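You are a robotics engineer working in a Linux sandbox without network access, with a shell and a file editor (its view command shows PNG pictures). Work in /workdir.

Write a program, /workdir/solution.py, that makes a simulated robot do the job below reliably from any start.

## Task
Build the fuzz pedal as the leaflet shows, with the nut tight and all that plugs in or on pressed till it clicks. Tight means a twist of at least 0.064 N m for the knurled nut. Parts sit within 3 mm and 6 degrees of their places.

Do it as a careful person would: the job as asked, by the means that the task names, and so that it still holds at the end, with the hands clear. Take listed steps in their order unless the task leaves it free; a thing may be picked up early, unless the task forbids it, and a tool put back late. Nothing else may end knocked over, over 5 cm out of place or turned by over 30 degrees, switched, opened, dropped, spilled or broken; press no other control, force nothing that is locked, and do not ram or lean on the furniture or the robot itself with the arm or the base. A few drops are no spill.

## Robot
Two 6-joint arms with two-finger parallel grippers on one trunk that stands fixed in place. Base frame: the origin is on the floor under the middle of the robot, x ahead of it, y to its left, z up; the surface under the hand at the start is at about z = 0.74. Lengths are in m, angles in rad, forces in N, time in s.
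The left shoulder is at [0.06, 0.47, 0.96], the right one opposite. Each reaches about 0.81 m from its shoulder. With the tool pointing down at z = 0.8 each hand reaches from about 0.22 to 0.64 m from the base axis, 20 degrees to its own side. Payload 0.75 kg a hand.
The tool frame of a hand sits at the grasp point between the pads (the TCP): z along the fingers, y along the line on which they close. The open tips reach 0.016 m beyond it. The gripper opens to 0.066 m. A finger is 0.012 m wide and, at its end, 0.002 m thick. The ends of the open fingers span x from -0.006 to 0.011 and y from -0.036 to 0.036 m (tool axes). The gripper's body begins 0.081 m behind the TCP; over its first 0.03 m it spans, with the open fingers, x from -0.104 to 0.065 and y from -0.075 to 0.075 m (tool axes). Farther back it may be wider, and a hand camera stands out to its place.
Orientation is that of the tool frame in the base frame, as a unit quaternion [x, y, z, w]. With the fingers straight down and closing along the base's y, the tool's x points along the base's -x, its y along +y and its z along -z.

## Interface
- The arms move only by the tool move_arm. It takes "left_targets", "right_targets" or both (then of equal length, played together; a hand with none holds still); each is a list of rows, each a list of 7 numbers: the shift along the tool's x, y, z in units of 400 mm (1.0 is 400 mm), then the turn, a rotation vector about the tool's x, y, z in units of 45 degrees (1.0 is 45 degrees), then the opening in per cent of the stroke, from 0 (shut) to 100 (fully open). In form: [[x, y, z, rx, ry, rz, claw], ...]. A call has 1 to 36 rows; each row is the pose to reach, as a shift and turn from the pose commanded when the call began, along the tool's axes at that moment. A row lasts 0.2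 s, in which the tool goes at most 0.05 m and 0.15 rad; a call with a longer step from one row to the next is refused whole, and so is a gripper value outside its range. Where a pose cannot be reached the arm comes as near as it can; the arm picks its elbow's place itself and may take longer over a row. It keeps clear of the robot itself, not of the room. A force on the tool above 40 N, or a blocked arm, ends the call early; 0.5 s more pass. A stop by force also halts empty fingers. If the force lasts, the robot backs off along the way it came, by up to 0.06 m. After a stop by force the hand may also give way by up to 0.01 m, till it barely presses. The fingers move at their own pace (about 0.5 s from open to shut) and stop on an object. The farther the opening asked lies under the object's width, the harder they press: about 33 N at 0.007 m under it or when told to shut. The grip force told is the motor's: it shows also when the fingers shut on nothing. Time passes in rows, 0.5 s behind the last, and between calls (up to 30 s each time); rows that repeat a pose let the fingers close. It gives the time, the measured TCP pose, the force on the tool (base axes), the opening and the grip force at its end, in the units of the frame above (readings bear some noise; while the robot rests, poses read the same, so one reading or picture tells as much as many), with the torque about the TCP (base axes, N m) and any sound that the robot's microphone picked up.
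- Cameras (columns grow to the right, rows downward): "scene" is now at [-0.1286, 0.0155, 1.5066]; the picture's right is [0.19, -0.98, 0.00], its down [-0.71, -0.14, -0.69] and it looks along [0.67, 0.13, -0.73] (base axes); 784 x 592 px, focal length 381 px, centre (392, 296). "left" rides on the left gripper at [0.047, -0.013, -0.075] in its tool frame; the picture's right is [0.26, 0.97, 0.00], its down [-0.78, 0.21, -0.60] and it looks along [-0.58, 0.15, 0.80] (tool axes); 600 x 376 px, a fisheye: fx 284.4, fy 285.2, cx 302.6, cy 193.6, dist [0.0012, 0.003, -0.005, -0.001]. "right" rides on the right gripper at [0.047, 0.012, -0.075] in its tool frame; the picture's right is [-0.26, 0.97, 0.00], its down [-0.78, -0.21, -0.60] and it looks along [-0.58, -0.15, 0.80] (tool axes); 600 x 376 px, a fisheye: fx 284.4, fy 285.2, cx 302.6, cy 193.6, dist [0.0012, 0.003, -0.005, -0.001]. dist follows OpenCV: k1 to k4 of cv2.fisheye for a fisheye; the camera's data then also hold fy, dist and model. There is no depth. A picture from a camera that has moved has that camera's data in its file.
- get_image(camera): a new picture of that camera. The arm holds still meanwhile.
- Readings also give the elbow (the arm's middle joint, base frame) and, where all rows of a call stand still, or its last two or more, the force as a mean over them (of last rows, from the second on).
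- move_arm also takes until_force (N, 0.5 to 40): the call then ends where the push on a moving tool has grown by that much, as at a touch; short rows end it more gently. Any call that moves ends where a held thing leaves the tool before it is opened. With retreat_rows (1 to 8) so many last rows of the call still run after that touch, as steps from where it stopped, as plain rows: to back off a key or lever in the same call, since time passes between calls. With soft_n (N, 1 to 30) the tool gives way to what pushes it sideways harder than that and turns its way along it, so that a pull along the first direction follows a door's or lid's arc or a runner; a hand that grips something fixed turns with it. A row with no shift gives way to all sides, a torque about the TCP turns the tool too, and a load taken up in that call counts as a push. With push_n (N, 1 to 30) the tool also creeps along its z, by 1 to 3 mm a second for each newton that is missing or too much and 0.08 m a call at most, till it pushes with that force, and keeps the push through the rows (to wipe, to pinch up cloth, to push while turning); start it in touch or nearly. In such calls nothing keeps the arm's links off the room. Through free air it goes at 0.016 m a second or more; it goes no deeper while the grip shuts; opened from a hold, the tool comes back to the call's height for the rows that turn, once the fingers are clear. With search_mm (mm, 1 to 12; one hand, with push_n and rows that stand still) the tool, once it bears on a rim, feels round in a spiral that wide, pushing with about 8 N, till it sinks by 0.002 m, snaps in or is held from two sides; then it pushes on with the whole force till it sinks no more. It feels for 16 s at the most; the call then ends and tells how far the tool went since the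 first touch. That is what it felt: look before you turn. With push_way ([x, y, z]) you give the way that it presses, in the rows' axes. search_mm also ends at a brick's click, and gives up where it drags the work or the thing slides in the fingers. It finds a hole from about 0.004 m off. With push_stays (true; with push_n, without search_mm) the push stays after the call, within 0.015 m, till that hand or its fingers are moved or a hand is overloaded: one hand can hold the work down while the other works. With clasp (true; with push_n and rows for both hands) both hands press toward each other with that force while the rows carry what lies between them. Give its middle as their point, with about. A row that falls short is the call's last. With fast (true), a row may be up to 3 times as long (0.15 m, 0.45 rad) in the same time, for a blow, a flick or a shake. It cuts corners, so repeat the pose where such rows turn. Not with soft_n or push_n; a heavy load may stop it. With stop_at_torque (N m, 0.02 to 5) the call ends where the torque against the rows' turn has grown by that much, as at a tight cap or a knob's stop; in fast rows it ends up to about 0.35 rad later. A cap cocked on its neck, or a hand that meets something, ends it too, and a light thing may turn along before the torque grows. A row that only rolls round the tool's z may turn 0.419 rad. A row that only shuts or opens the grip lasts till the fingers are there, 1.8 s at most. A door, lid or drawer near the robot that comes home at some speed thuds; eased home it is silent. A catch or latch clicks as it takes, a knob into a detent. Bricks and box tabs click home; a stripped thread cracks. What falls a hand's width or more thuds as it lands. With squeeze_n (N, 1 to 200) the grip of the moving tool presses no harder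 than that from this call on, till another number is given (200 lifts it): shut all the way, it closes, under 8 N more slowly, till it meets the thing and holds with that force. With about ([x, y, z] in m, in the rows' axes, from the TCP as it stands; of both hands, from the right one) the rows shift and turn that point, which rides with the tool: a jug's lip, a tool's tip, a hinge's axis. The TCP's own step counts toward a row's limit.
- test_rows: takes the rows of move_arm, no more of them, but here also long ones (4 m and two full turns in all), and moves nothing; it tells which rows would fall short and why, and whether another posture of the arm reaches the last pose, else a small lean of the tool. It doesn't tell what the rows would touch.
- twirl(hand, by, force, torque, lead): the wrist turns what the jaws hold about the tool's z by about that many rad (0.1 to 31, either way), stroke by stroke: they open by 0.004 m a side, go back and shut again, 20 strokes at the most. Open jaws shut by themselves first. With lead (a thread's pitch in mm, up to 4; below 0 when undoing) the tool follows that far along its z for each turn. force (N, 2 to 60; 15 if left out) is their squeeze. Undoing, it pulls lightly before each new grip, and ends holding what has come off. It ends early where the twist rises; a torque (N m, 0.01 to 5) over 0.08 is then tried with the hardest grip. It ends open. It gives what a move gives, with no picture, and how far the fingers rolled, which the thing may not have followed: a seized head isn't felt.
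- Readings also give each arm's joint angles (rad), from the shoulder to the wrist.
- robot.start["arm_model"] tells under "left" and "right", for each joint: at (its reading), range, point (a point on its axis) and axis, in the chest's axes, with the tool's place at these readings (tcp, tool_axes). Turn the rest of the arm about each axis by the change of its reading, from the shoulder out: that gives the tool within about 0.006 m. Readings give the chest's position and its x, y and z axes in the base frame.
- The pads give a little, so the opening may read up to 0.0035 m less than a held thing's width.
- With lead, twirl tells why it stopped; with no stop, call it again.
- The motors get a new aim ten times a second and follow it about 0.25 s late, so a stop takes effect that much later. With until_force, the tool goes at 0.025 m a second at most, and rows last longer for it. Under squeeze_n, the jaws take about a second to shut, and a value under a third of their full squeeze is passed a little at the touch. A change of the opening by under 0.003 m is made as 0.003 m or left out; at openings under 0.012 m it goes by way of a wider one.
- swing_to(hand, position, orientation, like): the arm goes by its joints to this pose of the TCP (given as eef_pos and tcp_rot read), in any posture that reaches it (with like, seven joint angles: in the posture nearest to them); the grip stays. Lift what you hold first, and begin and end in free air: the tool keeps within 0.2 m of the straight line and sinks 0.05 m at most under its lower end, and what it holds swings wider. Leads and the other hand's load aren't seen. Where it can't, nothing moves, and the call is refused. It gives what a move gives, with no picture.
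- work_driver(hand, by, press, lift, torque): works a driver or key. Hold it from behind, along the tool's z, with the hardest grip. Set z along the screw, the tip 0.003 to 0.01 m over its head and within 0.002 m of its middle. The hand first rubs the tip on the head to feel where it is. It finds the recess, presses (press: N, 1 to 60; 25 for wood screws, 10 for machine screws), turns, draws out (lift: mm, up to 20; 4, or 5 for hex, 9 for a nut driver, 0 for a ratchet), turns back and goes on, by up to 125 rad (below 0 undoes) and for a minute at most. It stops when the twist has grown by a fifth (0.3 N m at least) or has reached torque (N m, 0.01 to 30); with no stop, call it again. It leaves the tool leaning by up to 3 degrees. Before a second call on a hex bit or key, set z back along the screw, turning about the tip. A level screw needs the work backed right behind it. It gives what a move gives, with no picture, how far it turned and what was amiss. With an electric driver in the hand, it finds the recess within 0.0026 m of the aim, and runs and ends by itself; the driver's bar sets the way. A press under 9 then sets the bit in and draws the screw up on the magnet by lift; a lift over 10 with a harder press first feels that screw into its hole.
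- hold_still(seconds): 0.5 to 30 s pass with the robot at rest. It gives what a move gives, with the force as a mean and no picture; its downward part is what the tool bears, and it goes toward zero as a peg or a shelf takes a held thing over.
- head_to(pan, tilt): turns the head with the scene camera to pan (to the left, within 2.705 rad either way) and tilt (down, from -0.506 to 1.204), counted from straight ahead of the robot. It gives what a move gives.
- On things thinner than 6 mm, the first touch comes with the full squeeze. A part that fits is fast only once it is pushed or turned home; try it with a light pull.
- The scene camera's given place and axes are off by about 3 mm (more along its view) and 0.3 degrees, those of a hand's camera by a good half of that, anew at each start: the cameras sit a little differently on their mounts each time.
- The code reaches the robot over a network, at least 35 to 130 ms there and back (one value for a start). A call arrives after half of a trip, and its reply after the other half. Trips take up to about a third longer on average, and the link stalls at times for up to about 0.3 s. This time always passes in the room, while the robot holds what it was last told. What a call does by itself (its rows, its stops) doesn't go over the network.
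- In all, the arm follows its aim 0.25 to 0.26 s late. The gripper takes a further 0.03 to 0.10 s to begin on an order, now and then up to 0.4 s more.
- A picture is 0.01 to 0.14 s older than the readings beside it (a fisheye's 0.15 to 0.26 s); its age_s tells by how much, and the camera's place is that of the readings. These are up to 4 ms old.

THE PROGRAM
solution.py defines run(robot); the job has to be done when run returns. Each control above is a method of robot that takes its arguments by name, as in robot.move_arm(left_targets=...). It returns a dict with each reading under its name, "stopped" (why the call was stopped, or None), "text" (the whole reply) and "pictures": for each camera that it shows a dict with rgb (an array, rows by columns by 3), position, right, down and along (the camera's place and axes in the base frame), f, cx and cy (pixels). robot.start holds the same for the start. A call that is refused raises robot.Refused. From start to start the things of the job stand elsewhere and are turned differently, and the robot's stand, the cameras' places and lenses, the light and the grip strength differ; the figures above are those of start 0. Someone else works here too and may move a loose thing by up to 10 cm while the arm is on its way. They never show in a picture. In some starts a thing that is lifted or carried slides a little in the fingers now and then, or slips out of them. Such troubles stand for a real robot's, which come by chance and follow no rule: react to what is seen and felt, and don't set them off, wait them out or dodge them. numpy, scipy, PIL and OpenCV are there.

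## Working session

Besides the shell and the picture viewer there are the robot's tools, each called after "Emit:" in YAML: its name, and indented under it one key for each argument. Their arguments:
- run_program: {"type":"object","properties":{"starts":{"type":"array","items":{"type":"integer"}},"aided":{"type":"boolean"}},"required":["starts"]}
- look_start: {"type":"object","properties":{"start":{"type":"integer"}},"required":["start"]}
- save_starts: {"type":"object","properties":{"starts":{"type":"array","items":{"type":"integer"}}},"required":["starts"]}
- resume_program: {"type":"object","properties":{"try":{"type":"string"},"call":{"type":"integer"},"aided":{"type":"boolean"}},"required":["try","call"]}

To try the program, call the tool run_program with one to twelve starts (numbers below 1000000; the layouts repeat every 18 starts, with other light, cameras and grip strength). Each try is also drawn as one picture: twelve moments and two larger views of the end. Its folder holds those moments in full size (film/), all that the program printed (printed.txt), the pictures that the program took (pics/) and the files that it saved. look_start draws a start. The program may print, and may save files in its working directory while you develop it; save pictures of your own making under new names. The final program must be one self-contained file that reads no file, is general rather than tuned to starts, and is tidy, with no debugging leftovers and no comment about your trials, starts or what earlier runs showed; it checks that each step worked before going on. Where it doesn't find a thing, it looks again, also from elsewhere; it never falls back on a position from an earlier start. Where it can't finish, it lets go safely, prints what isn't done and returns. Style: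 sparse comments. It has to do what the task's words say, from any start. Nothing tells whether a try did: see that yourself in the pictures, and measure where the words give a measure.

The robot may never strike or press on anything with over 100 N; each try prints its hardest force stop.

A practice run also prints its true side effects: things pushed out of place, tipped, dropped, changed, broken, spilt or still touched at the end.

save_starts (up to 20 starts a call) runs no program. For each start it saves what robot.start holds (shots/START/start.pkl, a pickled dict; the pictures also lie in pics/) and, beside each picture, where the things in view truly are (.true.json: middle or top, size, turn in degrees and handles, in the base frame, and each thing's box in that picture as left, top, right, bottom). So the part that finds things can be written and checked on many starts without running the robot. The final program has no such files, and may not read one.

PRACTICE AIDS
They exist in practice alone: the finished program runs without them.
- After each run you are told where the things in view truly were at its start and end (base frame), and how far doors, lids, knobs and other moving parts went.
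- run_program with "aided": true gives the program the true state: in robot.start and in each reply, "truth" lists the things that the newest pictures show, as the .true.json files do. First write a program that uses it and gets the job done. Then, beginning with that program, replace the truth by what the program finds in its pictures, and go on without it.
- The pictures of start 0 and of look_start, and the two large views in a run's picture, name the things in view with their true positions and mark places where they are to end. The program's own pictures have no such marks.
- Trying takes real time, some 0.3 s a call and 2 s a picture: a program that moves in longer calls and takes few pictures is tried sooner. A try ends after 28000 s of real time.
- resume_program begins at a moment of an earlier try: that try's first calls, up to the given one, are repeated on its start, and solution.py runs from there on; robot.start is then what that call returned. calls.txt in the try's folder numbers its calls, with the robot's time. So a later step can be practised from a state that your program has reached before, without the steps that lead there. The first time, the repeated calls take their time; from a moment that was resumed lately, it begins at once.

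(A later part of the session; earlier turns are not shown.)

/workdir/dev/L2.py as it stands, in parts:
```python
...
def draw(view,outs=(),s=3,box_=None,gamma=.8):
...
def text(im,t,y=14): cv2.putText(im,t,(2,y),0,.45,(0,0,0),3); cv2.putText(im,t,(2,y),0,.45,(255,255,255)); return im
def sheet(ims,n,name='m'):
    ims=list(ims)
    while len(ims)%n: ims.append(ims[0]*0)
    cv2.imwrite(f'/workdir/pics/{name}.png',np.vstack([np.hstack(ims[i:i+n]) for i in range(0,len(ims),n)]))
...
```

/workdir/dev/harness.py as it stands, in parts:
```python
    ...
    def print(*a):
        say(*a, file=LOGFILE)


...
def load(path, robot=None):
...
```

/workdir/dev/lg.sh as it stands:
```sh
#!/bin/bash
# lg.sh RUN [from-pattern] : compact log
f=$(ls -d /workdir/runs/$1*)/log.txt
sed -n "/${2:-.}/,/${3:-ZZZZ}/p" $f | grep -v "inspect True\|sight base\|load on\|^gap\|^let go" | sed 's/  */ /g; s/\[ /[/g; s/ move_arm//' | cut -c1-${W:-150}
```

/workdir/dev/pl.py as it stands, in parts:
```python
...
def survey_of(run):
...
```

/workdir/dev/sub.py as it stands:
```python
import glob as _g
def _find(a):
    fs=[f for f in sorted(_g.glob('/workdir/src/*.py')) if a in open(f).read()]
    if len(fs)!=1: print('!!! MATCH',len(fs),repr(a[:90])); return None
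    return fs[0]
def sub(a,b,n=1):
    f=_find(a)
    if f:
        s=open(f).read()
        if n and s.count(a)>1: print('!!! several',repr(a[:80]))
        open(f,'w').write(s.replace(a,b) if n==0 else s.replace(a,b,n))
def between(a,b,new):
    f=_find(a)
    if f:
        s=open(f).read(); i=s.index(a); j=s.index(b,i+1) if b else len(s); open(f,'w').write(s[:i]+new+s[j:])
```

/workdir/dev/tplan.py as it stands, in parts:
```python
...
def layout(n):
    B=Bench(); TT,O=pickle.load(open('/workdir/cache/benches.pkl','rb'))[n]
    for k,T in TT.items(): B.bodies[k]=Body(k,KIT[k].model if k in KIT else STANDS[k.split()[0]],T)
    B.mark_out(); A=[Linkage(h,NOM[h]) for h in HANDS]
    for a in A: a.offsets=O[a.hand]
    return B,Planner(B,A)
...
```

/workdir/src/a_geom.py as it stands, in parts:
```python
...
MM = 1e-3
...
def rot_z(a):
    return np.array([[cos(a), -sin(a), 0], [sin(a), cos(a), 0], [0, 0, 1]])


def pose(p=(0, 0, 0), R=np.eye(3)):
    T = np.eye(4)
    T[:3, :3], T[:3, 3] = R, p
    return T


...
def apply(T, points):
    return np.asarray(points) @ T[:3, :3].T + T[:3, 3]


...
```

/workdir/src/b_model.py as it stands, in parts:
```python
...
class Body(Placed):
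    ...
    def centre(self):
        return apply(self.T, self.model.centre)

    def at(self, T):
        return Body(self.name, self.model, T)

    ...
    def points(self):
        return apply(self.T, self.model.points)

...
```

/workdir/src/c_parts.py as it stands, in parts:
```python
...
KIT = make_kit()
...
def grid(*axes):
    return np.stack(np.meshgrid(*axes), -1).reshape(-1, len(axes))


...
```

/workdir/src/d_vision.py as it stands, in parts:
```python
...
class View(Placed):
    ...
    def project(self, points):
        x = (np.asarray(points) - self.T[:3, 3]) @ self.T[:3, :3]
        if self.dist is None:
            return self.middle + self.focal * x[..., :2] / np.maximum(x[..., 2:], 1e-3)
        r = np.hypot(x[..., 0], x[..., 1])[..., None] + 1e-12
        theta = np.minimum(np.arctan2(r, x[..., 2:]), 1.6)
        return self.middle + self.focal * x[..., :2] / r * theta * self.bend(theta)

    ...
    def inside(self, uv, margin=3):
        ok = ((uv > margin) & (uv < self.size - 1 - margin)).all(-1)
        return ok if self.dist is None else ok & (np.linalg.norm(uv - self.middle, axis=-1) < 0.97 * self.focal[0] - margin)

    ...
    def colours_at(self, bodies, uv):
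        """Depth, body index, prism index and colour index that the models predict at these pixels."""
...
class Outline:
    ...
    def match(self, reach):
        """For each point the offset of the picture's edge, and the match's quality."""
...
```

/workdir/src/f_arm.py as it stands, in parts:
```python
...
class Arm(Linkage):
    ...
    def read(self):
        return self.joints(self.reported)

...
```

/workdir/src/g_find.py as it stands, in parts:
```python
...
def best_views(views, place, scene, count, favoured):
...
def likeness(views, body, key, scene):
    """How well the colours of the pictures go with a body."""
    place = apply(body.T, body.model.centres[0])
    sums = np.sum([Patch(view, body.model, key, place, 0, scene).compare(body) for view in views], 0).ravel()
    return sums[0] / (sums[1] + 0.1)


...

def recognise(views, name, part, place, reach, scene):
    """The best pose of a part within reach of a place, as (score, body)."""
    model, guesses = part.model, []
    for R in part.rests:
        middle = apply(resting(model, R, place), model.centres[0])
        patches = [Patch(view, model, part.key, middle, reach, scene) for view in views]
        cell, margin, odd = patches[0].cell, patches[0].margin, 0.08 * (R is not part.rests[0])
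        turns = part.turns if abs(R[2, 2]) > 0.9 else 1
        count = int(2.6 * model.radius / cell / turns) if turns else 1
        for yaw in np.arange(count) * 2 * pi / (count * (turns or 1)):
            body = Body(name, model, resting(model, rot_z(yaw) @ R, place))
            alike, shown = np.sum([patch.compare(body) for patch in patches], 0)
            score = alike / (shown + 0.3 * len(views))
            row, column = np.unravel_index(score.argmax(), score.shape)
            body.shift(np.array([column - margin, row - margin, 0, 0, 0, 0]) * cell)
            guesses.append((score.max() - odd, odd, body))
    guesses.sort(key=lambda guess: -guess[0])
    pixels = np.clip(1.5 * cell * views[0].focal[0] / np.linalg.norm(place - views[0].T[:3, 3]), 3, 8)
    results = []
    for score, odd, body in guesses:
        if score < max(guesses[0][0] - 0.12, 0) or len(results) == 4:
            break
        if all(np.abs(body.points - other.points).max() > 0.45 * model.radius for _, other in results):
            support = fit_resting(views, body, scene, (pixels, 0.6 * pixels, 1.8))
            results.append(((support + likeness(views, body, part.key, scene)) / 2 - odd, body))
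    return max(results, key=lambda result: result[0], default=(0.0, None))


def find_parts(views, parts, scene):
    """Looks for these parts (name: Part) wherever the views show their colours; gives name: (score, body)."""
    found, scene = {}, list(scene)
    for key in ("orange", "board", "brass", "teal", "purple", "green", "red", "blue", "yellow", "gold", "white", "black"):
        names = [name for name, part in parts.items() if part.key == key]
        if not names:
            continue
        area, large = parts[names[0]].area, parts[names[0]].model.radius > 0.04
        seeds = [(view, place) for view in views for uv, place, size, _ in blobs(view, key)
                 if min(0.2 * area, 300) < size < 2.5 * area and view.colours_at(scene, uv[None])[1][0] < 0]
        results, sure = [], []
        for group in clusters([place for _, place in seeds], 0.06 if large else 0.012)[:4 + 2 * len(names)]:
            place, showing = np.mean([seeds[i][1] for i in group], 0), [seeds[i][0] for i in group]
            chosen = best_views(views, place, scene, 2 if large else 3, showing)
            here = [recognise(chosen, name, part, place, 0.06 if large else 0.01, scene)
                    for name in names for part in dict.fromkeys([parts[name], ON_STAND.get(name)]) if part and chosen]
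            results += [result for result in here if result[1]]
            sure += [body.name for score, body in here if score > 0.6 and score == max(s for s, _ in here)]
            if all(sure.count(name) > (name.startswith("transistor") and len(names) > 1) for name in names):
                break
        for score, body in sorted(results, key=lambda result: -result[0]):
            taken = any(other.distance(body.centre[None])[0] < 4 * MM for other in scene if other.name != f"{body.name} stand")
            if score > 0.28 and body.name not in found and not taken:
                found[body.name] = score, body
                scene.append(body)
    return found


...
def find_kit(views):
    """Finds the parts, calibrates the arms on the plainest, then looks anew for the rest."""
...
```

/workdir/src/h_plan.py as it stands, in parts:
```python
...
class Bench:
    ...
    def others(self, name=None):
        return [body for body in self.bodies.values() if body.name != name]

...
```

```bash
cd /workdir && export OMP_NUM_THREADS=1 && cat dev/L2.py && cat > dev/t1.py <<'EOF'
exec(open('/workdir/dev/tplan.py').read().split("if __name__")[0])
for n in range(18):
    B,P=layout(n)
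    pts=np.vstack([b.points for b in B.others()]); c=np.array([b.centre for b in B.others()])
    print(n,'pts x',pts[:,0].min().round(3),pts[:,0].max().round(3),'y',pts[:,1].min().round(3),pts[:,1].max().round(3),'centres',c[:,0].min().round(3),'cover',B.bodies['cover'].centre[:2].round(3), B.bodies['cover'].points[:,0].min().round(3))
EOF
python3 dev/t1.py
```

```text
import pickle,json,sys,time,os,glob
for f in sorted(glob.glob('/workdir/src/*.py')): exec(compile(open(f).read(),f,'exec'))
np.set_printoptions(precision=2,suppress=True,linewidth=200)
def draw(view,outs=(),s=3,box_=None,gamma=.8):
    im=cv2.resize((255*(np.clip(view.raw*view.balance,0,255)[:,:,::-1]/255)**gamma).astype('u1'),None,fx=s,fy=s,interpolation=cv2.INTER_CUBIC)
    for o in outs:
        if o.view is not view: continue
        for i,uv in enumerate(o.uv):
            good=o.quality[i]*np.exp(-(o.miss[i]/.9)**2)>.4 if hasattr(o,'miss') else 1
            cv2.circle(im,tuple(((uv+.5)*s*16-8).astype(int)),12,(255,255,0) if good else (255,0,255),-1,cv2.LINE_AA,4)
    if box_ is not None:
        (cx,cy),w,h=box_; M=np.float32([[1,0,w/2-cx*s],[0,1,h/2-cy*s]]); im=cv2.warpAffine(im,M,(w,h))
    return im
def text(im,t,y=14): cv2.putText(im,t,(2,y),0,.45,(0,0,0),3); cv2.putText(im,t,(2,y),0,.45,(255,255,255)); return im
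def sheet(ims,n,name='m'):
    ims=list(ims)
    while len(ims)%n: ims.append(ims[0]*0)
    cv2.imwrite(f'/workdir/pics/{name}.png',np.vstack([np.hstack(ims[i:i+n]) for i in range(0,len(ims),n)]))
def toolT(r,h): return pose(r[h+'_eef_pos'],Rotation.from_quat(r[h+'_tcp_rot']).as_matrix())
def short(n): return n.replace('pedal ','').replace('circuit ','').replace(' socket','').replace('potentiometer','pot').replace('foot ','').replace('switch washer','washer').replace('knurled ','').replace('switch topper','cap')
def truths(things):
    out={}
    for t in things:
        n=short(t['name']); k='transistor 1' if n=='transistor' else n
        if k not in KIT: continue
        R=rot_z(t['yaw']*DEG+(pi if n=='white jack' else 0))@rot_y(t['tilt']*DEG)
        T=pose(np.array(t['centre'])-R@KIT[k].model.centre,R)
        if t['tilt']==0: T[2,3]=t['foot_top_z'][0]
        out[(n,tuple(t['centre']))]=(k,T)
    return list(out.values())
NOM={'left':pose([0.04705, -0.01248, -0.07482],rot([-0.54407, -0.41858, 1.26354])),'right':pose([0.04716, 0.01247, -0.07579],rot([-0.4485, -0.58223, 1.75981]))}
def loadsurvey(run):
    P=[x for x in pickle.load(open(f'/workdir/runs/{run}/survey.pkl','rb')) if x[0]!='scene']
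    A={h:Linkage(h,NOM[h]) for h in HANDS}; V=[]; things=[]
    for c,p,r in P:
        k=sum(v.arm is A[c] for v in V)
        V.append(A[c].view(p,A[c].joints(View(p).T@inv(NOM[c])),.066*({10:.55,11:.22}.get(k,1)))); things+=r.get('truth',[])
    return A,V,truths(things)
RUNS=['008_start3','008_start6','008_start8']+[f'009_start{n}' for n in range(101,107)]
0 pts x 0.269 0.618 y -0.257 0.308 centres 0.287 cover [ 0.43 -0.1 ] 0.356
1 pts x 0.228 0.581 y -0.304 0.271 centres 0.236 cover [ 0.39 -0.2 ] 0.313
2 pts x 0.257 0.654 y -0.147 0.394 centres 0.273 cover [0.44 0.01] 0.37
3 pts x 0.271 0.593 y -0.403 0.246 centres 0.287 cover [ 0.44 -0.11] 0.368
4 pts x 0.25 0.686 y -0.366 0.253 centres 0.262 cover [ 0.41 -0.17] 0.339
5 pts x 0.249 0.612 y -0.235 0.381 centres 0.268 cover [ 0.45 -0.07] 0.373
6 pts x 0.302 0.67 y -0.335 0.262 centres 0.312 cover [ 0.58 -0.02] 0.503
7 pts x 0.297 0.705 y -0.394 0.164 centres 0.305 cover [ 0.36 -0.32] 0.321
8 pts x 0.249 0.62 y -0.483 0.17 centres 0.257 cover [ 0.46 -0.44] 0.385
9 pts x 0.266 0.587 y -0.266 0.373 centres 0.297 cover [ 0.31 -0.19] 0.266
10 pts x 0.262 0.594 y -0.289 0.286 centres 0.269 cover [ 0.35 -0.2 ] 0.318
11 pts x 0.289 0.666 y -0.244 0.346 centres 0.31 cover [ 0.48 -0.04] 0.409
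12 pts x 0.313 0.665 y -0.431 0.182 centres 0.323 cover [ 0.49 -0.25] 0.416
13 pts x 0.2 0.575 y -0.418 0.138 centres 0.208 cover [ 0.41 -0.23] 0.339
14 pts x 0.259 0.618 y -0.286 0.271 centres 0.27 cover [ 0.45 -0.14] 0.373
15 pts x 0.245 0.584 y -0.321 0.259 centres 0.258 cover [ 0.46 -0.15] 0.391
16 pts x 0.258 0.592 y -0.332 0.232 centres 0.277 cover [ 0.44 -0.18] 0.366
17 pts x 0.249 0.64 y -0.381 0.217 centres 0.256 cover [ 0.46 -0.17] 0.382
```

```bash
cd /workdir && export OMP_NUM_THREADS=1 && cat > dev/p1.py <<'EOF'
exec(open('/workdir/dev/sub.py').read())
sub('''def recognise(views, name, part, place, reach, scene):
    """The best pose of a part within reach of a place, as (score, body)."""
''','''def recognise(views, judges, name, part, place, reach, scene):
    """The best pose of a part within reach of a place, as (score, body); its colours are scored in the judges' views."""
''')
sub('''results.append(((support + likeness(views, body, part.key, scene)) / 2 - odd, body))''','''results.append(((support + likeness(judges, body, part.key, scene)) / 2 - odd, body))''')
sub('''            here = [recognise(chosen, name, part, place, 0.06 if large else 0.01, scene)
''','''            judges = best_views(views, place, scene, 7, views) if large else chosen
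            here = [recognise(chosen, judges, name, part, place, 0.06 if large else 0.01, scene)
''')
EOF
python3 dev/p1.py; cat > dev/t2.py <<'EOF'
exec(open('/workdir/dev/pl.py').read())
for run in sys.argv[1:]:
    job,views=survey_of(run); t=time.time()
    found=find_kit(views)
    print(run.split('start')[-1],f'{time.time()-t:.0f}s',{n:(round(float(s),2),int(1e3*np.linalg.norm(b.centre-job.bench.bodies[n].centre)) if n in job.bench.bodies else None) for n,(s,b) in found.items() if n in('cover','base','board') or s<0.5},[n for n in KIT if n not in found],flush=True)
EOF
(python3 dev/t2.py 052_start4 052_start6 052_start8 052_start10 048_start0 048_start2 > /tmp/pa 2>&1 &  python3 dev/t2.py 052_start5 052_start7 052_start9 052_start11 048_start1 048_start3 > /tmp/pb 2>&1; wait); cat /tmp/pa /tmp/pb; for r in runs/048* runs/052*; do grep -m1 -o "'cover': [0-9.]*\|'base': [0-9.]*\|'board': [0-9.]*" $r/log.txt | tr '\n' ' '; echo $r; done
```

```text
4 34s {'cover': (0.54, 425), 'board': (0.51, 6), 'base': (0.62, 0)} []
6 46s {'cover': (0.69, 0), 'base': (0.61, 0), 'board': (0.5, 6), 'nut': (0.41, None)} []
8 32s {'cover': (0.63, 0), 'base': (0.68, 0), 'board': (0.46, None)} []
10 25s {'cover': (0.63, 0), 'board': (0.56, 6), 'base': (0.61, 0)} []
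0 42s {'cover': (0.72, 0), 'board': (0.5, 6), 'base': (0.61, 0)} []
2 35s {'cover': (0.79, 0), 'base': (0.66, 0), 'board': (0.47, 6)} []
5 31s {'cover': (0.73, 0), 'board': (0.58, 6), 'base': (0.69, 0)} []
7 30s {'cover': (0.62, 0), 'board': (0.57, 6), 'base': (0.67, 0)} []
9 48s {'cover': (0.64, 0), 'base': (0.59, 0), 'board': (0.53, 6)} []
11 28s {'cover': (0.67, 0), 'board': (0.53, 6), 'base': (0.68, 0)} []
1 49s {'cover': (0.7, 0), 'base': (0.56, 0), 'board': (0.46, None), 'switch': (0.46, 0)} ['white jack']
3 50s {'cover': (0.73, 0), 'board': (0.53, 6), 'base': (0.57, 0)} []
'cover': 0.67 'board': 0.54 'base': 0.61 runs/048_start0
'cover': 0.67 'base': 0.51 'board': 0.39 runs/048_start1
'cover': 0.79 'base': 0.64 'board': 0.46 runs/048_start2
'cover': 0.73 'board': 0.59 'base': 0.56 runs/048_start3
'board': 0.58 'base': 0.56 'cover': 0.47 runs/052_start10
'cover': 0.67 'board': 0.54 'base': 0.66 runs/052_start11
'board': 0.51 'base': 0.61 'cover': 0.48 runs/052_start4
'cover': 0.73 'board': 0.6 'base': 0.69 runs/052_start5
'cover': 0.68 'base': 0.65 'board': 0.49 runs/052_start6
'cover': 0.66 'board': 0.59 'base': 0.68 runs/052_start7
'cover': 0.62 'base': 0.68 'board': 0.44 runs/052_start8
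'cover': 0.63 'board': 0.55 'base': 0.57 runs/052_start9
```

```bash
cd /workdir && python3 dev/sm.py 052; dev/lg.sh 052_start10 "===== white jack" "===== blue pot" | head -70
```

```text
052_start4 pre:Tp | battery:TpTpTpTpTpTpTpTpTpTpTpTp [Not done: fitting the battery keeps failing. Still to fit: battery, bo]
052_start5 pre:Tp | board:TEEfs | tr1:TpTEs | tr2:TpTpTEs | bpot:TpTpTEEs | ypot:TpTEs | rpot:TpTEs | switch:TpTEs | cover:TE | washer:TE | nut:TEPsPsPsP!s! 6.0 0.1,0.17,0.18,0.18,0.16 | cap:TEEfs | bknob:TEEPfss@3Ps | yknob:TEEfPss | rknob:TpTEEfs@-3
052_start6 pre:?TpTp | board:T [board is not in fingers] ? [Not done: no hand can take the board. Still to fit: board, transistor ]
052_start7 pre:Tp | battery:TpTEs | tr1:TpTpTEsP!s! | tr2:TpTpTEs | bpot:TpTpTEs | ypot:TpTpTEs | rpot:TpTpTEs | switch:TpTEs | cover:TE | washer:TE | nut:TEP!s! 6.0 0.07,0.17,0.19,0.19,0.15 | bknob:TEEPss | yknob:TEPss | rknob:TEEfs@-4
052_start8 pre:?Tp | board:TEEfEEfEs | tr1:TpTEs | tr2:TpTEsP!s! | bjack:TpTEs | bpot:TpTEs | ypot:TpTpTEs | rpot:TpTEs | switch:TpTEsP!s! | cover:TEEE | washer:TEEPs | nut:TEPsPsP!s! 6.0 0.13,0.14,0.15,0.18,0.16 | cap:[cap is not where it was] ?TEs | bknob:TEEPfss@3 | yknob:TpTEPss | rknob:TEEs
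052_start9 pre:Tp | battery:TpTEs | tr1:TpT [transistor 1 has slid in fingers] pTEEE!s! | tr2:TpTEEfs | bpot:TpTEs | ypot:TpTEs | rpot:TpTpTEs | switch:TpTpTEs | cover:TE | washer:TE | nut:TEPsPsP!s! 5.25 0.02,0.06,0.09,0.14,0.14 | rknob:TEEs(chk 0.29)
052_start10 pre:Tp | battery:TpTEs | board:TEEs | tr1:TpTpTEs | tr2:TpTEs | bjack:TE [pedal is not where it was] p?TEs | wjack:TpTE [white jack has slid in fingers] pTE [white jack has slid in fingers] pTEEE!!!!!!!!!!!!!!!!!!!!!!!!!!!!!!!!!!!!!!!!!!!!!!!!!!!!!!!!!!!!!!!!!!!!!!!! [Not done: pressing all parts home keeps failing. Still to fit: blue po]
052_start11 pre:Tp | tr1:TpTEsP!!!!!!!!!!!!!s! | tr2:TpTEs | bjack:TpTEs | bpot:TpTEs | ypot:TpTpTEs | rpot:TpTpTEs | switch:TpTpTEs | cover:TpTE | washer:T [washer is not in fingers] ? [Not done: no hand can take the washer. Still to fit: washer, nut, cap,]
===== white jack
 note 74 locate white jack score 0.73 d [0.18 0.88 0.07] [2.02 -0.26 -0.28]
take right white jack miss [-1.69 -0.11 0.58] tilt 28
put [-1.87 -2.11 -0.14] [0.1 0.5 0.7] tilt 28
 note 77 locate white jack score 0.63 d [2.79 5.87 0.1 ] [-0.51 -0.02 2.5 ]
take right white jack miss [0.86 1.15 0.02] tilt 1
 slid? 0.26 0.33 [-1.14 0.1 1.08 0.37 -20.28 0.27]
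 slid? 0.29 0.36 [-1.81 -0.38 3.07 3.41 -19.92 0.36]
ABOVE [-0.75 -0.18 5.01]
ENTER -1.0 [-0.56 0.08 1.31] [-0.4 -0.7 5.9]
PRESS 8 [-0.32 -0.01 1.23] [2.1 0.8 12.8]
PRESS 14 [-0.31 -0.16 1.13] [0.5 0.7 16.8]
PRESS 20 [-0.41 -0.6 -0.07] [1.9 3.1 22.7]
PRESS 26 [-0.29 -0.53 -0.66] [1.5 2.7 26.4]
 slid? 0.23 0.34 [-2.2 -0.48 2.87 3.24 -20.23 0.4 ]
 note 83 inspect False white jack score 0.34 d [-2.2 -0.48 2.87] [3.24 -20.23 0.4 ]
Trouble with fitting the white jack: the white jack has slid in the fingers
 slid? 0.26 0.37 [0.16 -0.17 -1.58 0.3 -0.12 0.5 ]
put [-1.5 -2.11 0.99] [-4.3 -4. 1.5] tilt 1
 note 85 locate white jack score 0.62 d [-0.21 0.56 0.04] [-0.99 0.22 -1. ]
take right white jack miss [0.74 -1.35 1.38] tilt 1
 slid? 0.33 0.37 [-0.09 -0.14 -0.72 -0.02 -1.13 0.81]
 slid? 0.29 0.35 [0.18 -0.16 -1.14 0.39 -0.72 0.83]
 slid? 0.3 0.38 [0.3 -0.02 -1.33 -0.22 -0.6 1.19]
ABOVE [0.2 -0.54 6.37]
ENTER -1.0 [0.17 -0.13 1.47] [-5.4 -7.7 7.9]
PRESS 8 [0.27 -0.33 1.27] [0.1 1.2 13.6]
PRESS 14 [0.28 -0.45 1.18] [0. 1.1 16.5]
PRESS 20 [0.09 -0.7 0.08] [2. 2.6 19.2]
PRESS 26 [0.21 -0.77 -0.01] [2.1 3.2 29.3]
 slid? 0.29 0.36 [-0.2 -0.29 -0.77 0.69 -0.95 0.69]
 slid? 0.22 0.33 [5.38 -0.13 3.28 2.96 -4.53 1.29]
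 note 93 inspect False white jack score 0.33 d [5.38 -0.13 3.28] [2.96 -4.53 1.29]
Trouble with fitting the white jack: the white jack has slid in the fingers
put [0.2 -0.98 0.16] [-0.9 -0.7 6.8] tilt 1
 note 95 locate white jack score 0.54 d [-1.19 -1.25 0.06] [-0.57 -0.11 -0.27]
take right white jack miss [-1.05 -0.5 0.44] tilt 7
 slid? 0.29 0.37 [-0.04 -0.37 -1.09 0.6 -0.66 0.47]
 slid? 0.29 0.39 [0.2 -0.09 -1.47 -0.25 -0.31 0.67]
ABOVE [-0.14 -0.44 5.56]
ENTER -1.0 [0.13 -0.12 0.96] [-3.6 -3.7 6.1]
PRESS 8 [0.35 -0.28 0.87] [-1. -0.3 10.4]
PRESS 14 [0.32 -0.55 0.65] [0.7 0.1 15.7]
PRESS 20 [0.12 -0.74 -0.15] [-0.8 -1. 19.8]
PRESS 26 [0.22 -0.84 -0.15] [1. 1.7 26.6]
 slid? 0.25 0.42 [-0.13 -0.19 -1.48 0.35 -1.38 0.33]
 slid? 0.29 0.4 [-0.16 -0.24 -1.3 0.47 -1.25 0.32]
ABOVE [0.08 0.22 5.18]
ENTER -1.0 [0.87 0.14 1.77] [-1.1 -0.9 4.9]
PRESS 8 [0.57 -0.21 0.86] [0.6 2.2 9.4]
PRESS 14 [0.7 -0.34 0.69] [1.8 3. 16.3]
PRESS 20 [0.7 -0.43 -0.52] [1.8 3.5 21.6]
PRESS 26 [0.79 -0.42 -0.62] [2.1 4.2 29.8]
 slid? 0.23 0.38 [-0.27 -0.15 -1.62 -0.12 -1.32 0.38]
 slid? 0.25 0.4 [-0.21 -0.19 -1.72 -0.07 -1.13 0.26]
ABOVE [0.21 -0.59 5.74]
ENTER -1.0 [-0.11 -0.88 0.44] [-1.3 -1.6 4.4]
PRESS 8 [0.1 -0.93 0.34] [0. 0.5 10.4]
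PRESS 14 [0.04 -1.17 0.17] [1.6 3.4 16.3]
PRESS 20 [0.34 -1.46 -1.03] [2.4 4.2 19.7]
PRESS 26 [0.46 -1.53 -1.02] [2.9 4.4 26.1]
 note 110 check white jack score 0.66 d [-0.23 -0.38 1.06] [0.12 -0.64 -0.99]
PUSH white jack 8 [0.06 1.92 0.78] [1.7 2.5 13.2]
PUSH white jack 14 [0.06 1.82 0.68] [1.2 0.6 18.2]
PUSH white jack 20 [0.16 1.75 0.69] [1.6 3. 24.9]
PUSH white jack 24 [0.28 1.77 0.7 ] [1.7 2.3 29.6]
PUSH board 8 [1.05 -0.27 0.23] [-0.7 -1.6 10.5]
PUSH board 14 [1.15 -0.36 0.23] [0.9 -0.3 16.3]
PUSH board 20 [1.25 -0.36 0.13] [0.8 1.1 22.5]
PUSH board 24 [1.25 -0.36 0.23] [-0.1 -0.2 25. ]
```

```bash
cd /workdir && export OMP_NUM_THREADS=1 && cat > dev/t3.py <<'EOF'
exec(open('/workdir/dev/pl.py').read())
ims=[];data=[]
for d in sorted(glob.glob('/workdir/runs/048*')+glob.glob('/workdir/runs/052*')):
    for l in open(d+'/log.txt'):
        m=re.match(r'\s*note (\d+) locate (\w+ jack)',l)
        if m:
            tag,view,bodies,scene,score=load(f'{d}/note{m.group(1)}.pkl'); b=bodies[0]
            if b.T[2,2]<.9: continue
            c=view.project(b.centre); im=draw(view,(),3,(c,200,200))
            p=(view.project(apply(b.T,[0.0122,0,0.0075]))-c)*3+100
            cv2.circle(im,tuple(p.astype(int)),2,(0,0,255),-1)
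            ims.append(text(im,d.split('start')[-1]+' '+m.group(1)+' '+m.group(2)[0]))
print(len(ims)); sheet(ims,8)
EOF
python3 dev/t3.py
```

```text
28
```

View /workdir/pics/m.png

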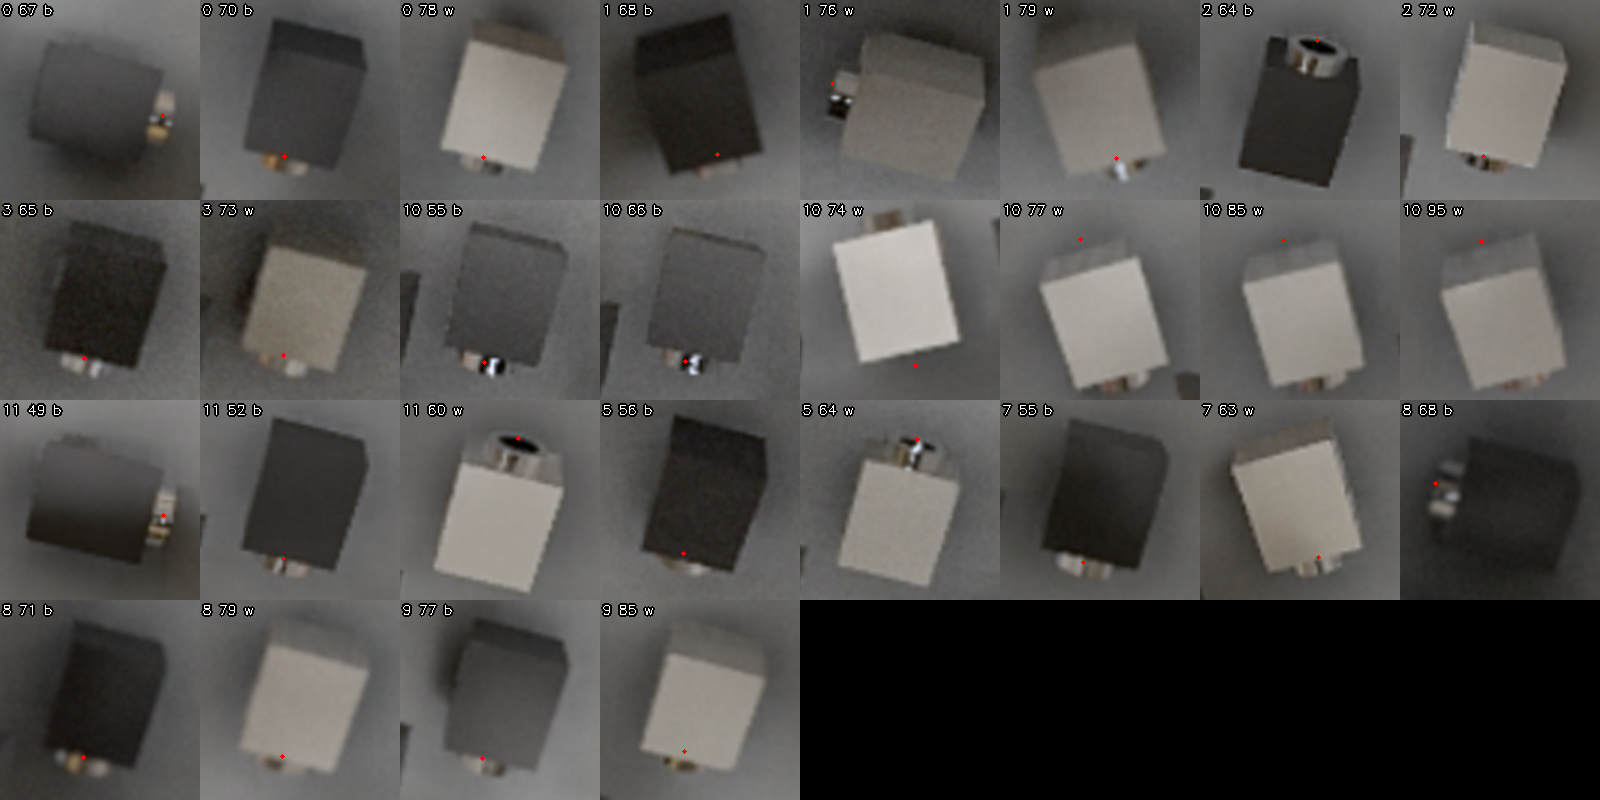

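```bash
cd /workdir && export OMP_NUM_THREADS=1 && cat > dev/t4.py <<'EOF'
exec(open('/workdir/dev/pl.py').read())
data=[]
for d in sorted(glob.glob('/workdir/runs/048*')+glob.glob('/workdir/runs/052*')):
    for l in open(d+'/log.txt'):
        m=re.match(r'\s*note (\d+) locate (\w+ jack)',l)
        if m:
            tag,view,bodies,scene,score=load(f'{d}/note{m.group(1)}.pkl'); b=bodies[0]
            if b.T[2,2]<.9: continue
            if d.endswith('start10') and 'white' in b.name: b.T=b.T@pose(R=rot_z(pi))
            data.append((view,b,scene))
def score(view,b,scene,T,pts,f):
    world=apply(T,pts); uv=view.project(world)
    depth=view.colours_at([b.at(T)]+scene,uv)[0]
    shown=view.inside(uv)&(depth>np.linalg.norm(world-view.T[:3,3],axis=1)-1.5*MM)
    if shown.sum()<3: return np.nan
    return f(cv2.remap(view.look,np.float32(uv[None,shown]),None,cv2.INTER_LINEAR)[0]).mean()
for x,z in((11.5,11),(12,11),(12.2,11.3),(12.5,11)):
  for w in (5,):
    pts=grid([x],np.linspace(-w,w,15),[z])*MM
    for nm,f in (('diff',lambda l:np.abs(np.diff(l[:,2]))),('diff3',lambda l:np.linalg.norm(np.diff(l[:,:3]*[2,2,1],axis=0),axis=1)),('mad',lambda l:np.linalg.norm((l-l[[0,-1]].mean(0))[:,:3]*[2,2,1],axis=1))):
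        r=np.array([[score(v,b,s,b.T@pose(R=rot_z(k*pi)),pts,f) for k in (0,1)] for v,b,s in data])
        print(x,z,nm,'right min',np.sort(r[:,0])[:3].round(3).tolist(),'wrong max',np.sort(np.nan_to_num(r[:,1]))[-3:].round(3).tolist(),'hidden',np.isnan(r).sum(0),'ratio',np.sort(r[:,0]/r[:,1])[:3])
EOF
python3 dev/t4.py
```

```text
11.5 11 diff right min [0.048, 0.069, 0.079] wrong max [0.034, 0.04, 0.041] hidden [2 0] ratio [2.42 3.04 3.72]
11.5 11 diff3 right min [0.078, 0.099, 0.105] wrong max [0.067, 0.093, 0.098] hidden [2 0] ratio [1.67 2.05 2.94]
11.5 11 mad right min [0.159, 0.2, 0.207] wrong max [0.125, 0.129, 0.184] hidden [2 0] ratio [1.95 2.45 2.46]
12 11 diff right min [0.06400000303983688, 0.06800000369548798, 0.07800000160932541] wrong max [0.03999999910593033, 0.041999999433755875, 0.052000001072883606] hidden [0 0] ratio [1.97 2.55 2.81]
12 11 diff3 right min [0.081, 0.122, 0.127] wrong max [0.062, 0.1, 0.105] hidden [0 0] ratio [1.22 1.42 2.31]
12 11 mad right min [0.205, 0.215, 0.24] wrong max [0.116, 0.177, 0.22] hidden [0 0] ratio [1.13 1.61 1.86]
12.2 11.3 diff right min [0.04800000041723251, 0.06499999761581421, 0.06800000369548798] wrong max [0.03799999877810478, 0.0430000014603138, 0.057999998331069946] hidden [0 0] ratio [1.58 1.93 2.66]
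12.2 11.3 diff3 right min [0.061, 0.105, 0.114] wrong max [0.068, 0.099, 0.108] hidden [0 0] ratio [1.07 1.29 1.82]
12.2 11.3 mad right min [0.152, 0.199, 0.213] wrong max [0.115, 0.175, 0.239] hidden [0 0] ratio [0.92 1.22 1.73]
12.5 11 diff right min [0.027000000700354576, 0.06199999898672104, 0.06199999898672104] wrong max [0.03999999910593033, 0.04399999976158142, 0.06700000166893005] hidden [0 0] ratio [1.42 1.52 1.74]
12.5 11 diff3 right min [0.036, 0.1, 0.104] wrong max [0.073, 0.082, 0.106] hidden [0 0] ratio [1.22 1.29 1.53]
12.5 11 mad right min [0.095, 0.131, 0.182] wrong max [0.109, 0.171, 0.265] hidden [0 0] ratio [0.77 0.77 1.48]
```

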